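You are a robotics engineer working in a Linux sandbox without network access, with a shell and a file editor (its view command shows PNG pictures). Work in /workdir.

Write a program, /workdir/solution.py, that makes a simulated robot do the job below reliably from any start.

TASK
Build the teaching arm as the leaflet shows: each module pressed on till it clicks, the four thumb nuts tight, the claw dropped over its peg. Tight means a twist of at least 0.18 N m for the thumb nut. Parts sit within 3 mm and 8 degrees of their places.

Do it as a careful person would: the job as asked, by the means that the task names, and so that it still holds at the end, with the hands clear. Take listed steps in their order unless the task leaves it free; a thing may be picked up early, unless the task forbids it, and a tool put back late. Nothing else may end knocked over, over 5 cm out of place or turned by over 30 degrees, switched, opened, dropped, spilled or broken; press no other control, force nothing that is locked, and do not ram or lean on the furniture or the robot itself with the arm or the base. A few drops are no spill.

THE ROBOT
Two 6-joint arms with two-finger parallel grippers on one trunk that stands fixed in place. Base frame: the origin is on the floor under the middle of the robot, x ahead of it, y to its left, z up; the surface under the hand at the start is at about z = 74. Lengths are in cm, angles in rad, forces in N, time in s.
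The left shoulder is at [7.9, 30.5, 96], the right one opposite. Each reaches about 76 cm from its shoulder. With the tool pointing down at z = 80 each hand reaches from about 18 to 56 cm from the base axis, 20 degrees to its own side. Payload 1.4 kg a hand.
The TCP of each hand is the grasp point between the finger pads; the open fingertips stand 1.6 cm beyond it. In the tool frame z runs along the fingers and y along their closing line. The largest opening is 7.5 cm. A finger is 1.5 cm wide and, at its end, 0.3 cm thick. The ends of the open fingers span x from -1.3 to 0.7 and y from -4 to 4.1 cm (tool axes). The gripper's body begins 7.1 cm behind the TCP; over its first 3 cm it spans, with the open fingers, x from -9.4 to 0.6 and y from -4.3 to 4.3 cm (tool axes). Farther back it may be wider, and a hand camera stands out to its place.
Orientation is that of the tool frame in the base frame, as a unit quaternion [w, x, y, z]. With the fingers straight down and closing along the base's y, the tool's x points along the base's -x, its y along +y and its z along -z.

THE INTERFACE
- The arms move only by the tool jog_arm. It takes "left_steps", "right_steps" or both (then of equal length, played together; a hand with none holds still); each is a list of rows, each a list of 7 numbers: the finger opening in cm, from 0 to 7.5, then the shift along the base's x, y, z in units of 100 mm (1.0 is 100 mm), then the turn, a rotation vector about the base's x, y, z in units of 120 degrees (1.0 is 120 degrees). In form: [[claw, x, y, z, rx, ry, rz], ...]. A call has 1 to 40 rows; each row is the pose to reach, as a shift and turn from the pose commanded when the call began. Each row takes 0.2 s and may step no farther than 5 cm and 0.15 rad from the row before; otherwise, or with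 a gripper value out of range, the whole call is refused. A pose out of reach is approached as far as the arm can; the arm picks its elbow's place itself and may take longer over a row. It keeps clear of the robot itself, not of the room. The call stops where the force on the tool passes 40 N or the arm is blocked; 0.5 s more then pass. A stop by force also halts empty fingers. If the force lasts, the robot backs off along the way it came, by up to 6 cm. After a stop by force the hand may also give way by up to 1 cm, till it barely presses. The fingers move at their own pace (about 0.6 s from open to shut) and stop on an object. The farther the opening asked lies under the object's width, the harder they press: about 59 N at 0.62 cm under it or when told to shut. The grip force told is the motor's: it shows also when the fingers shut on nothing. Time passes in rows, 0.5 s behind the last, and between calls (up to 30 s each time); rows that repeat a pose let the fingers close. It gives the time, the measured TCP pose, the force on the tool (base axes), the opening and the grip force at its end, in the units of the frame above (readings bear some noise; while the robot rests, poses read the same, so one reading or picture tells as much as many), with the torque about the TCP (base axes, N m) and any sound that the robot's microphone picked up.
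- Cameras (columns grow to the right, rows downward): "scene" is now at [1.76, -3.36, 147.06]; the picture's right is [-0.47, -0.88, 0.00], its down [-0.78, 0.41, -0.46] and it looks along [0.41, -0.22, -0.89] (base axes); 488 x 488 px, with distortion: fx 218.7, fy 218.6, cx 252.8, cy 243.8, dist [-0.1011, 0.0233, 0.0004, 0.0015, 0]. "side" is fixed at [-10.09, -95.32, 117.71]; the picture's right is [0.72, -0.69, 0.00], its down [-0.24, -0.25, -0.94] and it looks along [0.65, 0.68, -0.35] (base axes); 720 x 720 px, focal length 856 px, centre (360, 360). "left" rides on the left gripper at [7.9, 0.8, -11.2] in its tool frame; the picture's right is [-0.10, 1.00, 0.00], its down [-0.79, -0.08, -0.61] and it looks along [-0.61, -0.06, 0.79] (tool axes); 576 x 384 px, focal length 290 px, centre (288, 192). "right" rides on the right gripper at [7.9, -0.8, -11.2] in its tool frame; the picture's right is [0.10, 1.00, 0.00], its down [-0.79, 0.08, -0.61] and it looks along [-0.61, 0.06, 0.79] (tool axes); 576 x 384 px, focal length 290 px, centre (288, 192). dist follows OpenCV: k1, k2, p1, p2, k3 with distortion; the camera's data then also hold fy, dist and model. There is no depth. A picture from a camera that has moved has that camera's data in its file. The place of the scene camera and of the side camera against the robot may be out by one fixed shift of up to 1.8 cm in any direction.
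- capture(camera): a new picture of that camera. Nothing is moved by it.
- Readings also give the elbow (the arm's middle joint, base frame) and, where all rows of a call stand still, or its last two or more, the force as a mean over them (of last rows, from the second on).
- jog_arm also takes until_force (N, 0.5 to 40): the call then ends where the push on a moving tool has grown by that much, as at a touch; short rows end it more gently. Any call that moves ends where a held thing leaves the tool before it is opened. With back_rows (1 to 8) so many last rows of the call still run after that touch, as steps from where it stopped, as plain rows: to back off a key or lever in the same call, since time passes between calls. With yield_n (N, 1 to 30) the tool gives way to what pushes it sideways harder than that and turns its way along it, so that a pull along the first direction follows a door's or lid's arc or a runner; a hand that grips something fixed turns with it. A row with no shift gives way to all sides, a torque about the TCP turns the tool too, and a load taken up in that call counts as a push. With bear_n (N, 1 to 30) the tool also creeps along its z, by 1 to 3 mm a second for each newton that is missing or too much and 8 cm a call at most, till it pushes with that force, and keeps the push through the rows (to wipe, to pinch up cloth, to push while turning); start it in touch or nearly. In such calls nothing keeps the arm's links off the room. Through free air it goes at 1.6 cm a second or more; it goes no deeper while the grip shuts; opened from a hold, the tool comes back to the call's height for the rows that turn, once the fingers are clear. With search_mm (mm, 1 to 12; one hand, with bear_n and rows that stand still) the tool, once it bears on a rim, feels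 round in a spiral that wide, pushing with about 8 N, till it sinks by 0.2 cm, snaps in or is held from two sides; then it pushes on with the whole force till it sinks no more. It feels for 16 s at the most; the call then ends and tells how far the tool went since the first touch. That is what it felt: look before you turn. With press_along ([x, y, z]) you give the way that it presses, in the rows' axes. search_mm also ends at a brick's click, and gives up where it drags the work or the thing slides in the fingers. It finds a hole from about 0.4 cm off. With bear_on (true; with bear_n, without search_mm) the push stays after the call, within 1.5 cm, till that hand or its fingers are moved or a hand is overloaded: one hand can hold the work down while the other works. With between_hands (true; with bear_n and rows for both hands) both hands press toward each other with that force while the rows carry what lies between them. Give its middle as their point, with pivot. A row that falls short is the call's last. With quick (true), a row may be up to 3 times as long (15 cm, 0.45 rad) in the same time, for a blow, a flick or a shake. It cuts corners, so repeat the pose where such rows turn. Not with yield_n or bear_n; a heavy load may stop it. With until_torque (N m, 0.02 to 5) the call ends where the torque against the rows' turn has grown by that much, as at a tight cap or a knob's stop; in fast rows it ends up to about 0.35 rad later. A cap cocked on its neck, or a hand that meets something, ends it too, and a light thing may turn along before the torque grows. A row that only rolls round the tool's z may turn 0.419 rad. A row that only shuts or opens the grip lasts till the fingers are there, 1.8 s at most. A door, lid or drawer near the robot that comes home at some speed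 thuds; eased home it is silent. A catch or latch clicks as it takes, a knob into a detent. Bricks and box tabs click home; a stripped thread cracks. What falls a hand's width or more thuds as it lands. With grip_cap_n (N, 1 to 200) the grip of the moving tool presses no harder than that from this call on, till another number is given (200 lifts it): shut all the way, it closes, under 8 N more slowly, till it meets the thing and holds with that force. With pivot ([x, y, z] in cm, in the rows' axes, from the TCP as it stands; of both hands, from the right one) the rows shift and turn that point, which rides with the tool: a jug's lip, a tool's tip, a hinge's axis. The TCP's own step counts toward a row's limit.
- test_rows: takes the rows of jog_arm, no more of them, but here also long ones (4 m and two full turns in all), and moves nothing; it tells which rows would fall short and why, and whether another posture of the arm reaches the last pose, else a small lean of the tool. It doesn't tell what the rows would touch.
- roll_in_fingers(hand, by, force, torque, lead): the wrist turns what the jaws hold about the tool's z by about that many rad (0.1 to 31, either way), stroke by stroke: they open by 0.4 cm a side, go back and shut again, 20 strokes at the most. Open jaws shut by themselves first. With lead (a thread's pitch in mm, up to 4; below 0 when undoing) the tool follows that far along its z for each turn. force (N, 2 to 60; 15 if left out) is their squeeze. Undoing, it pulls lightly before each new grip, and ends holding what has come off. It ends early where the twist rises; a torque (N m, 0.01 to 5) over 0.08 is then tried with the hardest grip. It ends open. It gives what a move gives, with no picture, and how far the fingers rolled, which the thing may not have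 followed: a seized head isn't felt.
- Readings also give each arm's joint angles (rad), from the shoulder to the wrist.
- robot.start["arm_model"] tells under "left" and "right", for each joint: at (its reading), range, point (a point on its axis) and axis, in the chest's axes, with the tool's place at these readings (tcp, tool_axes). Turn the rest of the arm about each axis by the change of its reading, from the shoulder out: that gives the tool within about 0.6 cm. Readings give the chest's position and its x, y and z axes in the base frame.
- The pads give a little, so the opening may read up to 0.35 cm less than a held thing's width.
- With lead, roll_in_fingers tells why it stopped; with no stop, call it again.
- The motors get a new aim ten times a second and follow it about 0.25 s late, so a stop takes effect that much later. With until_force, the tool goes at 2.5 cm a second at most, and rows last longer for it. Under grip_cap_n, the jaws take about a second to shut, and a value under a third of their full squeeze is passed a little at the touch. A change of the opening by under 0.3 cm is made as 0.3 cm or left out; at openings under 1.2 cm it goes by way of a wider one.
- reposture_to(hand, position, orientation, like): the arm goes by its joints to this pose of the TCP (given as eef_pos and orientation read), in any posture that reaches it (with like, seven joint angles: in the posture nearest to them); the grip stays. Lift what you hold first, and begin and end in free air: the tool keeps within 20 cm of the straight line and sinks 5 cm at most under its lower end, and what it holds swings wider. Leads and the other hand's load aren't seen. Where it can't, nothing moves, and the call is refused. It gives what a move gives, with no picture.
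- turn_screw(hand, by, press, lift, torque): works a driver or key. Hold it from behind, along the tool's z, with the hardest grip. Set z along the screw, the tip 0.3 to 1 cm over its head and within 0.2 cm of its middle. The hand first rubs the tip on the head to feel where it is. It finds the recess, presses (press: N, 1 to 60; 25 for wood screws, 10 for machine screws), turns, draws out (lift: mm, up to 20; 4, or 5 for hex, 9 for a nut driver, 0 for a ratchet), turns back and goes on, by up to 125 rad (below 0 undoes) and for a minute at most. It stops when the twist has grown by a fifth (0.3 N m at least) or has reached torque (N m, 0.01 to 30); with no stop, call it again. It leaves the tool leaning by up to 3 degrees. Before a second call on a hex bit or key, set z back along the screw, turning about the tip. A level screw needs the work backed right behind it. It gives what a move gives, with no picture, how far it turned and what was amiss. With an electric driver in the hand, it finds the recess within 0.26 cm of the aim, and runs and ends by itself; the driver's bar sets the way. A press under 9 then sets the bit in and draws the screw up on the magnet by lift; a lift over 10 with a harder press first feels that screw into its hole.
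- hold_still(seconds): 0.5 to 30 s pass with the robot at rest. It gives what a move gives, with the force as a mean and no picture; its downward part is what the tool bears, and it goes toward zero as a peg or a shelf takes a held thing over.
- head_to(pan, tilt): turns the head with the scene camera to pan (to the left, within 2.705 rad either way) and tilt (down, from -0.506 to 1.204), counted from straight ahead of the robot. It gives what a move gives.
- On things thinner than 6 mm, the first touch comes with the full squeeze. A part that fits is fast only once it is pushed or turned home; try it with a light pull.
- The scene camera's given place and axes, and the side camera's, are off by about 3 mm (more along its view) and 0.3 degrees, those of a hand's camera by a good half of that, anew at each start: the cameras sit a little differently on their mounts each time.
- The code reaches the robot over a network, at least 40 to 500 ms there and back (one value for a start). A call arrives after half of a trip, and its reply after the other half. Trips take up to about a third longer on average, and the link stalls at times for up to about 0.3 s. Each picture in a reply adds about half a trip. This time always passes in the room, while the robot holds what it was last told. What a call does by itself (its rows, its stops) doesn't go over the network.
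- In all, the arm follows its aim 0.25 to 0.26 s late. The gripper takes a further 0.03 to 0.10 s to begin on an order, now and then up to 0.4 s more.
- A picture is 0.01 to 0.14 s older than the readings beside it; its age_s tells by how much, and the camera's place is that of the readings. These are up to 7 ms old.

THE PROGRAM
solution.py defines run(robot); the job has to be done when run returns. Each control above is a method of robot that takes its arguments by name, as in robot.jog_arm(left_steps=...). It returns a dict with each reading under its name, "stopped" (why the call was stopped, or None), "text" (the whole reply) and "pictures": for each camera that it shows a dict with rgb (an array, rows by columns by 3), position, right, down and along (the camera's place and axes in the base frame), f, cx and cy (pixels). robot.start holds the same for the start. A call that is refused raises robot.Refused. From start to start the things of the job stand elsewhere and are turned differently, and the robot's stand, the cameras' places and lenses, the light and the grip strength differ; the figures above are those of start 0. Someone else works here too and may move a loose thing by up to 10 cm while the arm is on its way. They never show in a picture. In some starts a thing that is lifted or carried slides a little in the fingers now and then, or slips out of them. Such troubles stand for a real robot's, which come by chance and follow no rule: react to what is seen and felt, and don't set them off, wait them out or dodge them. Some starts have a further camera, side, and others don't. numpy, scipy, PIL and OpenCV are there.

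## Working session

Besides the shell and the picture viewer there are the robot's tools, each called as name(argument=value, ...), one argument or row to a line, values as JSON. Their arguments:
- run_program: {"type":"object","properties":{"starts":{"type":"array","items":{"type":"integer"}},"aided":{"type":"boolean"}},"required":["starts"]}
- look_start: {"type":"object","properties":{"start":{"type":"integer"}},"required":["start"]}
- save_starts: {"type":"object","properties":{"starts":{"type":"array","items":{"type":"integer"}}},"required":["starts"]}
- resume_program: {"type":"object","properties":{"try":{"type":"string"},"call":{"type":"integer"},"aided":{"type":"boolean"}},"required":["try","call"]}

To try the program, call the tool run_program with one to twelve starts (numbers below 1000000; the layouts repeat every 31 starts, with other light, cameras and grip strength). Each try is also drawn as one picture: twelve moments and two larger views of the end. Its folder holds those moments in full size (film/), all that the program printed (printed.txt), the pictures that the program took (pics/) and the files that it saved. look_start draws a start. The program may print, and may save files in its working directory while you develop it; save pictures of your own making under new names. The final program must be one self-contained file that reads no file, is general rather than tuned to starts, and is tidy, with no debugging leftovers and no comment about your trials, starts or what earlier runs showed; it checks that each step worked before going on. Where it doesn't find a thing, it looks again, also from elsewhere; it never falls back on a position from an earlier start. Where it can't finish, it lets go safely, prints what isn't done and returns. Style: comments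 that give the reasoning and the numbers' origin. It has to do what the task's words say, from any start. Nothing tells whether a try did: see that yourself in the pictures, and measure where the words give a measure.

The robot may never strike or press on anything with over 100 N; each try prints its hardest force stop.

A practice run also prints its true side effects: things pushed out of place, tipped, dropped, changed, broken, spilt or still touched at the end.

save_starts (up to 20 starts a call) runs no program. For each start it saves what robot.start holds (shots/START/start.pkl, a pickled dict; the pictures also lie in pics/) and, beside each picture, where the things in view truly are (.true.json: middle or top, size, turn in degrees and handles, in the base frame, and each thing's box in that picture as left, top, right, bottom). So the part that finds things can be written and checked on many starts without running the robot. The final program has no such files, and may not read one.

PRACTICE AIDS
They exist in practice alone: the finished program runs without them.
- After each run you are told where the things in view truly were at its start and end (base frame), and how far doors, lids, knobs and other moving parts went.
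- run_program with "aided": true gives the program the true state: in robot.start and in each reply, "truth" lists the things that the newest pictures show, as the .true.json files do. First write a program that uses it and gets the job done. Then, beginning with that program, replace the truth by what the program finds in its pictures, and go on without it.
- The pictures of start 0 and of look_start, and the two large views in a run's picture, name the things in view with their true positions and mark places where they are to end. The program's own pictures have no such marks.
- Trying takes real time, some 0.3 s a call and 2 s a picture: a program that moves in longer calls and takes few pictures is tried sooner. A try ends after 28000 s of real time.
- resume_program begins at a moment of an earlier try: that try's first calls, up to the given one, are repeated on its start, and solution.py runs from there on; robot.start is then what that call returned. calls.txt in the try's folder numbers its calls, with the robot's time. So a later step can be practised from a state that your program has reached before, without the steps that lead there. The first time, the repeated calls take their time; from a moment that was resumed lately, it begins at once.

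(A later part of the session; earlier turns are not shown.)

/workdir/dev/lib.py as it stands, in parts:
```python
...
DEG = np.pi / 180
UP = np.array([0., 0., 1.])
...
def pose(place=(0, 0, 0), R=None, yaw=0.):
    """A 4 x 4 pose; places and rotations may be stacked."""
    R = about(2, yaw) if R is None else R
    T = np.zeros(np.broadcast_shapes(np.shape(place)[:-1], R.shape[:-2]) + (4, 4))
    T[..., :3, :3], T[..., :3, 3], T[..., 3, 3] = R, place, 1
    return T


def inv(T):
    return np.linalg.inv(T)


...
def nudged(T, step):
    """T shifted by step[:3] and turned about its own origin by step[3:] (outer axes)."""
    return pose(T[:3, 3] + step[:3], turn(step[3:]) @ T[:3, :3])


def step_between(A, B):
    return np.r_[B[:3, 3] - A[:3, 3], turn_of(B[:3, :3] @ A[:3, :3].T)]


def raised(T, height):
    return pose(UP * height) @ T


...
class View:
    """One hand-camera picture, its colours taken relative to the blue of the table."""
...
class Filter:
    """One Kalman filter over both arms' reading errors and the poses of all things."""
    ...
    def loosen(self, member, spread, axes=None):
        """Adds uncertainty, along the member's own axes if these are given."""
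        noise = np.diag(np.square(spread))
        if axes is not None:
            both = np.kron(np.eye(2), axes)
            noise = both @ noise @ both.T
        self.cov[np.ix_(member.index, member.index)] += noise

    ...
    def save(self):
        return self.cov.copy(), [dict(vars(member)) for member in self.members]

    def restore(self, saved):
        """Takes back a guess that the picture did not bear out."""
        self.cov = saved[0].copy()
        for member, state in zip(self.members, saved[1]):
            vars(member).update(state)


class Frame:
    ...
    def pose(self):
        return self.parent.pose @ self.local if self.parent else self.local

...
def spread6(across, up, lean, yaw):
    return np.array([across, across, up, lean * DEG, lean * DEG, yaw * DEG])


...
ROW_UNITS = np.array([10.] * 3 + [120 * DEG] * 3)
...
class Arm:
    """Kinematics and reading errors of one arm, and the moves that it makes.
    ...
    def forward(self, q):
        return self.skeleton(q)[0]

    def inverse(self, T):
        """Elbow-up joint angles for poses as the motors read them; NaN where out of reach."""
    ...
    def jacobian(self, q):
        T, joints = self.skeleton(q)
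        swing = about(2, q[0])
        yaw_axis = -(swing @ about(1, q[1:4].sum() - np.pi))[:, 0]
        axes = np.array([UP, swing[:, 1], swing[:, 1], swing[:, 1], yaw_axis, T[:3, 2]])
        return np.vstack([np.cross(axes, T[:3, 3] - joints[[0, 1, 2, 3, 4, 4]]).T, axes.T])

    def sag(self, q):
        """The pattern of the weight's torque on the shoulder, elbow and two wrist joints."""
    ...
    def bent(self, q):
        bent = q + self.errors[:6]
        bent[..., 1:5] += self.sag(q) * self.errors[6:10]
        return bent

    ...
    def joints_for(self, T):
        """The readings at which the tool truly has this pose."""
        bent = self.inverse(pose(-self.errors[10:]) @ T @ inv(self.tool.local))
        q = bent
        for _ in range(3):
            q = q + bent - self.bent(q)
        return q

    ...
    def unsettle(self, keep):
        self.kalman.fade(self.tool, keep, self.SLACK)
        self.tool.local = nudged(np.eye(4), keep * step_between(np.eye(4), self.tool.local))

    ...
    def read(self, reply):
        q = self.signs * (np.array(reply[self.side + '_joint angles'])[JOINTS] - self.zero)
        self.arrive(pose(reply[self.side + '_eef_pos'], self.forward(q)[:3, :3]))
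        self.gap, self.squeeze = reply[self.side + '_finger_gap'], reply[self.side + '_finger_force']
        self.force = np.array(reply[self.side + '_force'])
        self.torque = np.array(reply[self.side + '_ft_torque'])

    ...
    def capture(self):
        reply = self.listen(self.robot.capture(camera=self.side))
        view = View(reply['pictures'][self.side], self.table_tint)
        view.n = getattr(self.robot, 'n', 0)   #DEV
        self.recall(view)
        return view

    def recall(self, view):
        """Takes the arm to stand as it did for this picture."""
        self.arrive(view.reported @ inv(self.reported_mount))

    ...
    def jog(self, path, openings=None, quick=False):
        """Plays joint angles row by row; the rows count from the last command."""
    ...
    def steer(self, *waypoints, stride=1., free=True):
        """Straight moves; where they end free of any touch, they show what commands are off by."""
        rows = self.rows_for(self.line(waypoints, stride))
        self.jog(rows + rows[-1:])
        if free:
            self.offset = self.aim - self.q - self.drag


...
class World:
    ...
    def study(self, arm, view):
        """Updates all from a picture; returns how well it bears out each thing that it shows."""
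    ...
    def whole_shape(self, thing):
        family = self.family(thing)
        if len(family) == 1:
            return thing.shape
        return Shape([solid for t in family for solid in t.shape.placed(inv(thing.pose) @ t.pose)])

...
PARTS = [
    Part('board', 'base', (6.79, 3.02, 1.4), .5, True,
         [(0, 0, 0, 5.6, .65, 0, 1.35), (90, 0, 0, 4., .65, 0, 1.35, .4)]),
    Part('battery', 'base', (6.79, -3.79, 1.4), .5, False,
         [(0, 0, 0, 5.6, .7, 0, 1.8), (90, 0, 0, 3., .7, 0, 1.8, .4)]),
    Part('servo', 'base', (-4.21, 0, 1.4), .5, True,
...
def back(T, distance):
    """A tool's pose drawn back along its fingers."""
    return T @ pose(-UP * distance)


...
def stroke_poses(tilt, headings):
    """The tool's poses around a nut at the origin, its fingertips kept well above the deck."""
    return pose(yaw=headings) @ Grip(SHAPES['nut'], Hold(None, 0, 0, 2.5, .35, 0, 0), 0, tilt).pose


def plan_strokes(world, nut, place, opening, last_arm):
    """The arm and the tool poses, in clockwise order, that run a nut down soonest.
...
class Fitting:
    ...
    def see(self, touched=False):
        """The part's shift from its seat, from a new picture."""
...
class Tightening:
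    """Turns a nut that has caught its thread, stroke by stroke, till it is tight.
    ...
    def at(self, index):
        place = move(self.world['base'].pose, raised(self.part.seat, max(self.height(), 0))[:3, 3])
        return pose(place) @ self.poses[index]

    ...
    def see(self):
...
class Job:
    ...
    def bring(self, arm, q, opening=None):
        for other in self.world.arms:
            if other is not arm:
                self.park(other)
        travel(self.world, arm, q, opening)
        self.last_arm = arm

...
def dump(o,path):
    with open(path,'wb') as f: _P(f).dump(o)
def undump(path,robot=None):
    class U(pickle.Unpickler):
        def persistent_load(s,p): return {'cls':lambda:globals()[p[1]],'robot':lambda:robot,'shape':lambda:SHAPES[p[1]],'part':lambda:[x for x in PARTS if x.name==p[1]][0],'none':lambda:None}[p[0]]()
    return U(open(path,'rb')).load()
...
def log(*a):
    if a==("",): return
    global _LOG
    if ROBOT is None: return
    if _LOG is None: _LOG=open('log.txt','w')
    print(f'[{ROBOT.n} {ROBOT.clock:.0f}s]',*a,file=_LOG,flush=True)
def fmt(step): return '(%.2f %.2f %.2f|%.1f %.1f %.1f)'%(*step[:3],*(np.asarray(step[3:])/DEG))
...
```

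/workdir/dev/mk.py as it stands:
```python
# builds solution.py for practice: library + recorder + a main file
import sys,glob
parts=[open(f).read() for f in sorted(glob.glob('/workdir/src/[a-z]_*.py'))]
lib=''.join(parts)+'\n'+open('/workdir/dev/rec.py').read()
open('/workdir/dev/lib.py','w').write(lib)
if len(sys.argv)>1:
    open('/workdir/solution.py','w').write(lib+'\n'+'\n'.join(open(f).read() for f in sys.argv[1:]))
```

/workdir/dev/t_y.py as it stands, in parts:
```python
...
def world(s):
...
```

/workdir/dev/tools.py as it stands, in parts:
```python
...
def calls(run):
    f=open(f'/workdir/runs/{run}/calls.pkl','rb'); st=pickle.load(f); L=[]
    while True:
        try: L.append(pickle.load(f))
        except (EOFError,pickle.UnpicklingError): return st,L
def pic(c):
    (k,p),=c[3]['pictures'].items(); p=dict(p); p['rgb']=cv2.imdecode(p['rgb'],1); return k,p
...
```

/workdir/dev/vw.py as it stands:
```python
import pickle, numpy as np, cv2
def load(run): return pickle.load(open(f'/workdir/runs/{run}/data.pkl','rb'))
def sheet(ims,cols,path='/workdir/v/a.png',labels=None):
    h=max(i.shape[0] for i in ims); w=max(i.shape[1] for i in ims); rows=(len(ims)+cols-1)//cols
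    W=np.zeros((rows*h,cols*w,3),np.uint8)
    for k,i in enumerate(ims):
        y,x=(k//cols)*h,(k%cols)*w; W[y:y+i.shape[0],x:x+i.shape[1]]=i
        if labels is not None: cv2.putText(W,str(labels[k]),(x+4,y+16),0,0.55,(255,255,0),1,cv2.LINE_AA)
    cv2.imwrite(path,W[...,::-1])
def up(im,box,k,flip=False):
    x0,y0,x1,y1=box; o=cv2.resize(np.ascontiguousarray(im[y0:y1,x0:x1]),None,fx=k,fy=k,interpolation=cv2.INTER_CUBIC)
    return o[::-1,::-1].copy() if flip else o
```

```bash
cd /workdir/dev; cat > q4.py <<'E'
from tools import *
run=sys.argv[1]
st,L=calls(run)
job=undump(f'/workdir/runs/{run}/jend.pkl'); w=job.world; arm=w.arms[1]
base=w['base']; shape=w.whole_shape(base)
def true_cam(v):
    sv=w.kalman.save(); arm.recall(v); arm.unsettle(0); q0=arm.bent(arm.q); J=arm.jacobian(q0); out=[]
    sv2=w.kalman.save()
    for a in (0,1,-1,.5,-.5,1.4,-1.4,1.8):
        w.kalman.restore(sv2)
        dq=np.array([0,-1.6,-1.26,-1.9,0,0])*a if a>0 else np.array([0,0,-2.4,0,0,0])*a
        arm.tool.local=inv(arm.pose)@nudged(arm.pose,J@dq*DEG)
        w.kalman.loosen(arm.tool,spread6(.5,.5,1.5,1.5)); s=w.study(arm,v)
        w.kalman.loosen(arm.tool,spread6(.2,.2,.7,.7)); s=w.study(arm,v)
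        d=step_between(arm.pose,arm.tool.pose); out.append((s.get(base,0)+s.get(w['deck'],0),d))
        if out[-1][0]>1.35: break
    s,d=max(out,key=lambda o:o[0]); q=arm.q; w.kalman.restore(sv); return d,np.linalg.solve(J,d),s,q
for c in L:
    if c[1]=='capture' and c[0]>int(sys.argv[2]):
        k,p=pic(c); v=View(p,arm.table_tint); d,dq,s,q=true_cam(v)
        print(c[0],q/DEG,fmt(d),dq/DEG,'%.2f'%s)
E
grep " K " ../runs/022_start47/log.txt | tr '\n' ';'; echo; python q4.py 022_start47 5
```

```text
[6 363s] K 4 1 0;[8 365s] K 0 1 0;[10 368s] K 0 1 1;[12 370s] K 0 1 2;[14 371s] K 4 1 0;[16 374s] K 4 1 1;[18 376s] K 4 1 2;[20 378s] K 3 4 0;[22 379s] K 2 4 0;[24 381s] K 1 4 0;[26 383s] K 0 4 0;[28 385s] K 1 4 0;[30 387s] K 2 4 0;[32 388s] K 3 4 0;[34 390s] K 4 4 0;[36 392s] K 2 1 0;[38 393s] K 4 1 0;[40 396s] K 0 3 0;[42 400s] K 4 3 0;
6 [-27.25  57.06  62.89  21.4  -30.09 -31.02] (0.16 0.08 0.08|-0.1 0.2 -0.1) [ 0.22  0.29 -0.86  0.66  0.35  0.16] 1.47
8 [-29.69  77.29  22.05  57.74 -42.88 -54.31] (1.86 -0.92 3.40|-3.2 -5.1 0.1) [ 0.2   1.31 -8.72  1.33  0.17  0.08] 0.76
10 [-29.68  77.    22.09  58.06 -43.08 -54.46] (-0.25 0.33 -0.18|-0.2 0.0 0.0) [ 0.19 -6.49 13.53 -7.19  0.19  0.1 ] 1.51
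12 [-29.68  76.98  22.1   58.06 -43.08 -54.46] (-0.25 0.33 -0.18|-0.2 0.0 0.0) [ 0.19 -6.41 13.34 -7.07  0.2   0.08] 1.51
14 [-27.28  55.38  64.25  18.76 -32.28 -31.33] (-1.78 0.33 -2.71|2.0 3.5 -0.9) [-0.5  -0.05  4.41 -0.58  0.19  0.39] 0.32
16 [-27.24  56.45  63.33  20.65 -30.6  -30.81] (0.04 -0.14 0.08|0.0 0.2 -0.3) [-0.05  0.23 -0.73  0.59  0.23  0.21] 1.57
18 [-27.24  56.46  63.31  20.65 -30.6  -30.81] (0.06 -0.14 0.08|0.1 0.2 -0.3) [-0.04  0.32 -0.92  0.75  0.23  0.19] 1.55
20 [-28.06  59.2   58.13  26.75 -34.06 -36.29] (0.18 0.12 0.08|0.0 0.1 0.0) [ 0.21  0.35 -0.9   0.61  0.15  0.13] 1.46
22 [-28.56  62.13  51.87  33.39 -36.98 -41.7 ] (0.15 0.14 0.05|-0.2 0.0 0.1) [ 0.23  0.12 -0.36  0.14  0.22  0.08] 1.46
24 [-29.27  67.18  41.33  42.69 -40.57 -47.86] (0.15 0.18 0.01|-0.2 -0.1 0.1) [ 0.27 -0.16  0.33 -0.45  0.21  0.15] 1.49
26 [-29.66  76.73  22.17  56.8  -43.01 -54.45] (0.72 -0.21 1.46|-1.6 -2.4 0.0) [ 0.24 -3.3   4.17 -3.82  0.26  0.12] 1.33
28 [-29.13  67.23  41.95  41.99 -40.58 -48.32] (-1.19 0.61 -1.90|1.3 2.7 -0.2) [-0.   -0.72  4.59 -0.85  0.29  0.06] 1.50
30 [-28.61  62.61  51.57  33.71 -37.64 -42.47] (0.04 -0.13 -0.13|-0.0 0.2 -0.2) [-0.05  0.43 -0.61  0.24  0.19  0.08] 1.42
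32 [-28.02  59.71  57.98  27.03 -34.5  -36.65] (0.04 -0.15 -0.11|0.1 0.5 -0.2) [-0.06  0.72 -1.37  1.08  0.2   0.02] 1.47
34 [-27.25  57.02  63.56  21.34 -30.65 -31.54] (0.01 -0.12 -0.12|0.0 0.4 -0.2) [-0.03  0.44 -0.78  0.67  0.26  0.03] 1.48
36 [-28.65  62.73  50.48  34.22 -37.22 -41.87] (0.18 0.15 0.04|-0.1 0.1 0.0) [ 0.26  0.25 -0.61  0.28  0.25  0.1 ] 1.42
38 [-27.09  57.36  62.9   21.78 -30.48 -31.58] (0.02 -0.14 -0.08|0.1 0.4 -0.2) [-0.06  0.48 -0.94  0.8   0.19  0.04] 1.45
40 [-29.7   77.39  21.33  58.13 -43.1  -54.42] (1.65 -0.69 3.05|-3.1 -4.7 0.1) [ 0.31 -1.23 -2.88 -1.66  0.31  0.17] 0.79
42 [-27.21  57.05  63.46  21.35 -30.51 -31.77] (0.06 -0.16 -0.08|0.1 0.4 -0.2) [-0.06  0.58 -1.12  0.84  0.21  0.07] 1.49
```

```bash
cd /workdir/dev; cat > m_e7.py <<'E'
@guarded
def run(robot):
    job=undump('/workdir/runs/021_start47/j17_set.pkl',robot); world=job.world; part=PARTS[len(job.done)]; nut=world[part.name]
    arm,poses=plan_strokes(world,nut,(world['base'].pose@part.seat)[:3,3],3.7,job.last_arm)
    t=Tightening(world,part,arm,poses,55.); n=len(poses)-1
    job.bring(arm,arm.joints_for(back(t.at(t.index),4.5)),5.5); t.see()
    arm.steer(raised(back(t.at(t.index),3),2)); t.see(); dump(job,'jend.pkl')
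    log('straight',-np.angle(arm.links[2]/arm.links[1])/DEG,abs(arm.links))
    way=t.at(0)[:3,3]-arm.foot; h0=np.arctan2(way[1],way[0]); place=(world['base'].pose@part.seat)[:3,3]+UP*4
    hs=h0+np.arange(0,70,.1)*DEG; qs=arm.joints_for(pose(place)@stroke_poses(50*DEG,hs))
    def q_for(e): return qs[np.nanargmin(abs(qs[:,2]-e*DEG))]
    def go(e,rep,pics=1):
        rows=list(np.linspace(arm.aim,q_for(e),rep+1)[1:])
        arm.jog(rows)
        for i in range(pics):
            if i: time.sleep(.15)
            r=robot.capture(camera=arm.side); log('K',e,rep,i,r['pictures'][arm.side].get('age_s'))
    go(70,4,0); go(55,4,0); go(42,4,1)
    go(22,3,6); go(42,3,6)
    for e in (37,32,27,22,17,22,27,32,37,42): go(e,1)
    go(22,12,2); go(42,12,2)
    go(70,1,2); go(42,1,2)
E
python mk.py m_e7.py
```

```text
(no output)
```

resume_program(
  try="021_start47",
  call=228,
)

```text
start 47: the program ran to its end; ended at 391 s after 54 calls; force stops 0; side effects: none; picture: runs/023_start47/film.png
truly, at the start (base frame, cm): arm base middle [58.8, -0.5, 77.2], turned -90.0 degrees; battery pack middle [44.0, -9.1, 74.9], turned -94.0 degrees; spacer middle [53.9, 36.6, 76.7], turned -113.0 degrees; spacer middle [52.0, 32.0, 76.7], turned -113.0 degrees; spacer middle [50.0, 27.4, 76.7], turned -113.0 degrees; spacer middle [48.1, 22.8, 76.7], turned -113.0 degrees; deck plate middle [64.0, 22.2, 75.7], turned -87.0 degrees; claw middle [68.1, -32.1, 75.1], turned -105.0 degrees; control board middle [37.6, -22.0, 75.2], turned -135.0 degrees; radio module middle [52.7, -40.8, 75.0], turned -65.0 degrees; base servo middle [41.3, 13.9, 76.6], turned -82.0 degrees; thumb nut middle [48.8, 38.8, 75.4], turned -113.0 degrees; thumb nut middle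 [46.8, 34.2, 75.4], turned -113.0 degrees; thumb nut middle [44.9, 29.6, 75.4], turned -113.0 degrees; thumb nut middle [42.9, 25.0, 75.4], turned -113.0 degrees; turret disc middle [54.7, -18.9, 75.1], turned -70.0 degrees
truly, at the end (base frame, cm): arm base middle [58.8, -0.5, 77.2], turned -90.0 degrees; battery pack middle [55.1, -7.3, 76.3], turned -90.0 degrees; spacer middle [55.2, -0.8, 77.3], turned -150.0 degrees; spacer middle [55.2, 8.2, 77.3], turned -150.0 degrees; spacer middle [62.5, -0.8, 77.3], turned -135.0 degrees; spacer middle [62.4, 8.2, 77.3], turned -120.0 degrees; deck plate middle [58.8, 3.7, 79.5], turned -90.0 degrees; claw middle [68.1, -32.1, 75.1], turned -105.0 degrees; control board middle [61.8, -7.3, 76.6], turned -90.0 degrees; radio module middle [61.8, -8.7, 78.1], turned -89.0 degrees; base servo middle [58.8, 3.7, 78.1], turned -90.0 degrees; thumb nut middle [48.8, 38.8, 75.4], turned -113.0 degrees; thumb nut middle [46.9, 34.2, 75.4], turned -113.0 degrees; thumb nut middle [45.0, 29.6, 75.4], turned -113.0 degrees; thumb nut middle [62.4, 8.2, 81.0], turned -149.0 degrees; turret disc middle [54.7, -18.9, 75.1], turned -70.0 degrees
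```

```bash
cd /workdir/dev; grep "straight" ../runs/023_start47/log.txt; grep " K " ../runs/023_start47/log.txt | cut -d' ' -f1,4- | tr '\n' ';'; echo; python q4.py 023_start47 5; tail -48 ../runs/023_start47/calls.txt | awk '{printf "%s:%s ",$1-228,$2}'
```

```text
[4 360s] straight 13.750756193146701 [ 4.55 26.4  25.23  7.39]
[8 42 4 0 0.037;[10 22 3 0 0.033;[11 22 3 1 0.035;[12 22 3 2 0.038;[13 22 3 3 0.05;[14 22 3 4 0.02;[15 22 3 5 0.022;[17 42 3 0 0.041;[18 42 3 1 0.041;[19 42 3 2 0.043;[20 42 3 3 0.032;[21 42 3 4 0.035;[22 42 3 5 0.047;[24 37 1 0 0.045;[26 32 1 0 0.038;[28 27 1 0 0.032;[30 22 1 0 0.03;[32 17 1 0 0.027;[34 22 1 0 0.041;[36 27 1 0 0.038;[38 32 1 0 0.032;[40 37 1 0 0.049;[42 42 1 0 0.043;[44 22 12 0 0.044;[45 22 12 1 0.023;[47 42 12 0 0.034;[48 42 12 1 0.026;[50 70 1 0 0.032;[51 70 1 1 0.024;[53 42 1 0 0.02;[54 42 1 1 0.032;
8 [-29.14  64.59  42.53  41.9  -39.11 -44.87] (0.12 0.08 0.06|-0.3 0.0 -0.1) [ 0.21 -0.04 -0.06 -0.12  0.37  0.15] 1.51
10 [-29.66  74.97  22.79  56.92 -42.1  -51.84] (1.36 -0.62 2.65|-2.4 -3.8 0.0) [ 0.21  1.12 -6.94  1.25  0.23  0.13] 0.82
11 [-29.68  74.62  22.71  57.54 -42.2  -52.1 ] (1.24 -0.56 2.43|-2.4 -3.7 0.1) [ 0.2  -0.4  -3.41 -0.64  0.2   0.04] 0.84
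12 [-29.68  74.66  22.66  57.57 -42.2  -52.13] (0.77 -0.28 1.54|-1.6 -2.3 0.0) [ 0.21 -0.82 -1.06 -0.91  0.28  0.05] 0.82
13 [-29.68  75.22  21.93  58.19 -42.22 -52.14] (0.50 -0.13 1.11|-1.3 -1.9 0.1) [ 0.18 -3.4   4.98 -3.86  0.18  0.02] 1.52
14 [-29.68  75.06  21.69  57.96 -42.21 -52.12] (0.07 0.13 0.32|-0.6 -0.8 0.1) [ 0.18 -4.96  9.54 -5.56  0.15  0.01] 1.54
15 [-29.66  75.07  21.88  58.   -42.21 -52.11] (-0.24 0.29 -0.21|-0.2 0.1 0.1) [ 0.16 -5.7  11.94 -6.25  0.18 -0.02] 1.42
17 [-29.14  64.34  42.55  42.91 -40.01 -46.38] (-1.09 0.64 -2.03|1.7 2.9 0.0) [-0.    0.02  3.32  0.03 -0.   -0.01] 0.33
18 [-29.16  64.63  42.74  42.38 -39.88 -46.26] (-1.10 0.65 -2.03|1.7 2.9 0.0) [-0.01 -0.02  3.41 -0.05 -0.03 -0.01] 0.31
19 [-29.2   64.62  42.78  42.41 -39.89 -46.25] (-1.41 0.77 -2.27|1.8 3.3 -0.1) [-0.   -0.87  5.39 -0.77  0.2   0.03] 1.44
20 [-29.2   64.62  42.78  42.41 -39.89 -46.25] (-0.80 0.35 -1.27|0.9 1.7 -0.1) [-0.07 -0.66  3.43 -0.85  0.1  -0.01] 1.59
21 [-29.2   64.6   42.82  42.38 -39.89 -46.25] (-0.23 0.03 -0.36|0.1 0.5 -0.2) [-0.04 -0.27  1.14 -0.45  0.21  0.09] 1.45
22 [-29.18  64.66  42.45  42.39 -39.88 -46.22] (0.01 -0.12 0.06|-0.3 -0.0 -0.2) [-0.02 -0.11  0.06 -0.15  0.31  0.07] 1.45
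24 [-29.39  66.41  38.92  45.21 -40.34 -47.5 ] (0.08 0.06 0.04|-0.3 -0.0 -0.2) [ 0.16 -0.23  0.36 -0.39  0.35  0.2 ] 1.51
26 [-29.45  69.02  33.31  49.77 -40.93 -49.43] (0.10 0.13 0.07|-0.3 -0.1 0.0) [ 0.21 -0.39  0.65 -0.55  0.28  0.11] 1.50
28 [-29.51  71.82  27.35  53.6  -41.63 -50.87] (0.32 -0.00 0.59|-0.8 -0.9 -0.0) [ 0.22 -1.11  1.22 -1.37  0.29  0.12] 0.84
30 [-29.6   73.84  23.5   56.21 -42.24 -52.13] (0.12 0.11 0.38|-0.6 -0.6 0.1) [ 0.21 -2.72  4.81 -2.96  0.25  0.03] 1.57
32 [-29.61  74.03  23.36  56.52 -42.27 -52.27] (-0.17 0.31 -0.08|-0.3 -0.2 0.1) [ 0.2  -5.25 10.78 -5.83  0.16  0.03] 1.49
34 [-29.62  74.74  21.81  57.44 -42.32 -52.3 ] (-0.21 0.32 -0.08|-0.2 -0.1 0.1) [ 0.2  -6.76 13.84 -7.35  0.17  0.02] 1.52
36 [-29.6   71.66  28.74  54.01 -42.33 -51.98] (-0.76 0.62 -1.21|0.8 1.6 0.1) [ 0.18 -3.1   8.31 -3.42  0.19 -0.02] 1.42
38 [-29.43  69.82  33.35  51.17 -42.07 -50.58] (-0.29 0.13 -0.50|0.2 0.6 -0.0) [ 0.   -0.59  2.04 -0.78  0.13 -0.06] 1.48
40 [-29.37  68.02  36.72  48.11 -41.62 -48.98] (-0.04 -0.09 -0.15|-0.1 0.0 -0.1) [-0.06 -0.04  0.37 -0.34  0.12 -0.08] 1.46
42 [-29.15  65.67  41.5   44.21 -40.35 -46.46] (-0.07 -0.16 -0.13|-0.1 0.1 -0.1) [-0.13  0.2  -0.18  0.13  0.14 -0.1 ] 1.52
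44 [-29.56  74.05  24.49  55.65 -42.03 -51.77] (-0.17 0.27 -0.19|-0.2 0.1 0.1) [ 0.19 -3.49  7.41 -3.96  0.21  0.01] 1.42
45 [-29.55  74.1   24.41  55.69 -42.04 -51.77] (-0.17 0.25 -0.19|-0.2 0.1 0.1) [ 0.17 -3.2   6.79 -3.57  0.21 -0.02] 1.42
47 [-29.23  65.6   41.68  43.94 -40.34 -46.58] (-0.02 -0.17 -0.11|-0.2 0.0 -0.2) [-0.11  0.07  0.08 -0.24  0.17  0.02] 1.52
48 [-29.24  65.53  41.81  43.8  -40.34 -46.58] (-0.03 -0.15 -0.11|-0.1 0.1 -0.2) [-0.09  0.11 -0.01 -0.13  0.19  0.04] 1.49
50 [-25.61  52.3   69.34  16.76 -22.65 -22.  ] (-0.04 -0.15 -0.09|-0.0 0.2 0.1) [-0.15  0.27 -0.42  0.41 -0.08 -0.24] 1.59
51 [-25.62  52.3   69.39  16.25 -22.28 -21.43] (-0.01 -0.17 -0.07|-0.1 0.1 -0.1) [-0.12  0.24 -0.35  0.21  0.11 -0.08] 1.57
53 [-29.08  64.46  42.76  41.35 -38.64 -44.42] (0.14 0.07 0.04|-0.3 0.0 -0.1) [ 0.22  0.02 -0.16 -0.11  0.43  0.19] 1.52
54 [-29.07  64.53  42.61  42.17 -39.01 -44.95] (0.11 0.10 0.04|-0.2 0.1 -0.1) [ 0.22  0.03 -0.2   0.03  0.39  0.15] 1.51
7:365.0 8:365.1 9:366.3 10:366.4 11:366.6 12:366.9 13:367.2 14:367.4 15:367.7 16:369.0 17:369.1 18:369.4 19:369.7 20:370.0 21:370.2 22:370.5 23:371.4 24:371.4 25:372.4 26:372.4 27:373.3 28:373.4 29:374.2 30:374.3 31:375.1 32:375.2 33:376.2 34:376.2 35:377.1 36:377.1 37:378.0 38:378.1 39:379.1 40:379.2 41:380.0 42:380.1 43:383.1 44:383.2 45:383.5 46:386.6 47:386.7 48:387.0 49:388.4 50:388.5 51:388.8 52:390.2 53:390.2 54:390.5 
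```

```bash
cd /workdir/dev; cat an4.py | head -40; cat > q5.py <<'E'
from tools import *
# commanded joint path vs readings, for calls that end in free air
class R: pass
data=[]
for run in sorted(glob.glob('/workdir/runs/020_*')):
    name=os.path.basename(run); st,L=calls(name); r=R(); r.start=st
    arms={s:Arm(r,s,Filter()) for s in ('left','right')}
    cmd={s:None for s in arms}
    logs=open(run+'/log.txt').read()
    for c in L:
        if c[1]!='jog_arm': continue
        side='left' if 'left_steps' in c[2] else 'right'; a=arms[side]; rows=np.array(c[2][side+'_steps'])
        if cmd[side] is None: cmd[side]=a.forward(a.q)
        P=np.array([nudged(cmd[side],x[1:]*ROW_UNITS) for x in rows]); qs=a.inverse(np.concatenate([cmd[side][None],P])); cmd[side]=P[-1]
        q0=a.q.copy(); a.read(c[3])
        if c[3]['stopped']: cmd[side]=a.forward(a.q); continue
        n=c[0]+1
        free=f'[{n} ' in logs and any(l.startswith(f'[{n} ') and ('enter F' in l or 'approach' in l or 'lifted' in l or 'released' in l) for l in logs.split('\n'))
        if free: data.append((name,side,a.q.copy(),qs[-1]-a.q,a.q-q0,qs[-1]-qs[max(0,len(qs)-4)],a.sag(a.q)))
pickle.dump(data,open('fr.pkl','wb'))
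import itertools
for (name,side),g in itertools.groupby(sorted(data,key=lambda d:d[:2]),key=lambda d:d[:2]):
    g=list(g); e=np.array([d[3] for d in g]); m=np.array([d[5] for d in g]); out=[]
    for j in range(6):
        k=abs(m[:,j])>.6*DEG
        if k.sum()<5 or (m[k,j]>0).all() or (m[k,j]<0).all(): out.append('   -        '); continue
        p,n=e[k&(m[:,j]>0),j],e[k&(m[:,j]<0),j]
        out.append('%.2f±%.2f'%((p.mean()-n.mean())/2/DEG,np.r_[p-p.mean(),n-n.mean()].std()/DEG))
    print(name,side,len(g),*out)
E
python q5.py
```

```text
from tools import *
st,L=calls('013_start5'); world,part,plan=undump('/workdir/runs/013_start5/s.pkl'); arm=plan.arm; K=world.kalman
E=[]; cmd=np.eye(4)
for c,n in zip(L[2:],L[3:]):
    if n[1]!='capture': continue
    w,_,pl=undump('/workdir/runs/013_start5/s.pkl'); a=pl.arm
    v=View(pic(n)[1],a.table_tint); a.recall(v); rd=a.tool.pose.copy()
    w.kalman.loosen(a.tool,[.3]*3+[1*DEG]*3); w.study(a,v); seen=a.tool.pose
    if not E: T0=rd
    E.append(np.r_[step_between(T0,rd),step_between(T0,seen)]*np.tile([10]*3+[1/DEG]*3,2)); print(c[0],c[1][:4],E[-1][:6],E[-1][6:]-E[-1][:6],c[3]['right_eef_pos'],c[3]['right_force'])
E=np.array(E[:12]); print('read',E[:,:6].std(0),'seen',E[:,6:].std(0),'diff',(E[:,:6]-E[:,6:]).std(0))
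020_start31 right 35    -         0.27±0.21 0.08±0.40 0.54±0.36    -         0.50±0.27
020_start32 left 14 0.04±0.02 0.32±0.18 0.12±0.54 0.54±0.44    -            -        
020_start32 right 30    -         0.28±0.35 0.31±0.57 0.63±0.43    -         0.42±0.21
020_start34 left 45    -         0.36±0.20 0.11±0.44 0.60±0.35    -            -        
020_start34 right 20    -         0.34±0.20 0.18±0.35 0.52±0.33    -            -        
020_start41 left 26    -         0.31±0.21 0.25±0.31 0.54±0.18    -            -        
020_start41 right 18    -         0.34±0.15 0.07±0.26 0.47±0.20    -            -        
020_start47 left 43 0.12±0.06 0.25±0.28 0.18±0.58 0.61±0.44    -         0.35±0.18
020_start47 right 22    -         0.33±0.17 -0.05±0.36 0.43±0.33 0.32±0.31 0.59±0.42
020_start48 left 36 -0.05±0.03 0.35±0.20 0.23±0.39 0.62±0.37    -            -        
020_start48 right 24 -0.03±0.10 0.30±0.19 0.04±0.38 0.62±0.22    -         0.46±0.20
020_start49 left 53 0.05±0.08 0.35±0.24 0.14±0.46 0.52±0.33    -         0.15±0.12
020_start49 right 19    -         0.30±0.24 0.06±0.36 0.41±0.21    -            -        
020_start53 left 15    -         0.29±0.17 0.18±0.39 0.56±0.23    -            -        
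020_start53 right 25    -         0.23±0.23 0.11±0.40 0.54±0.34    -            -        
```

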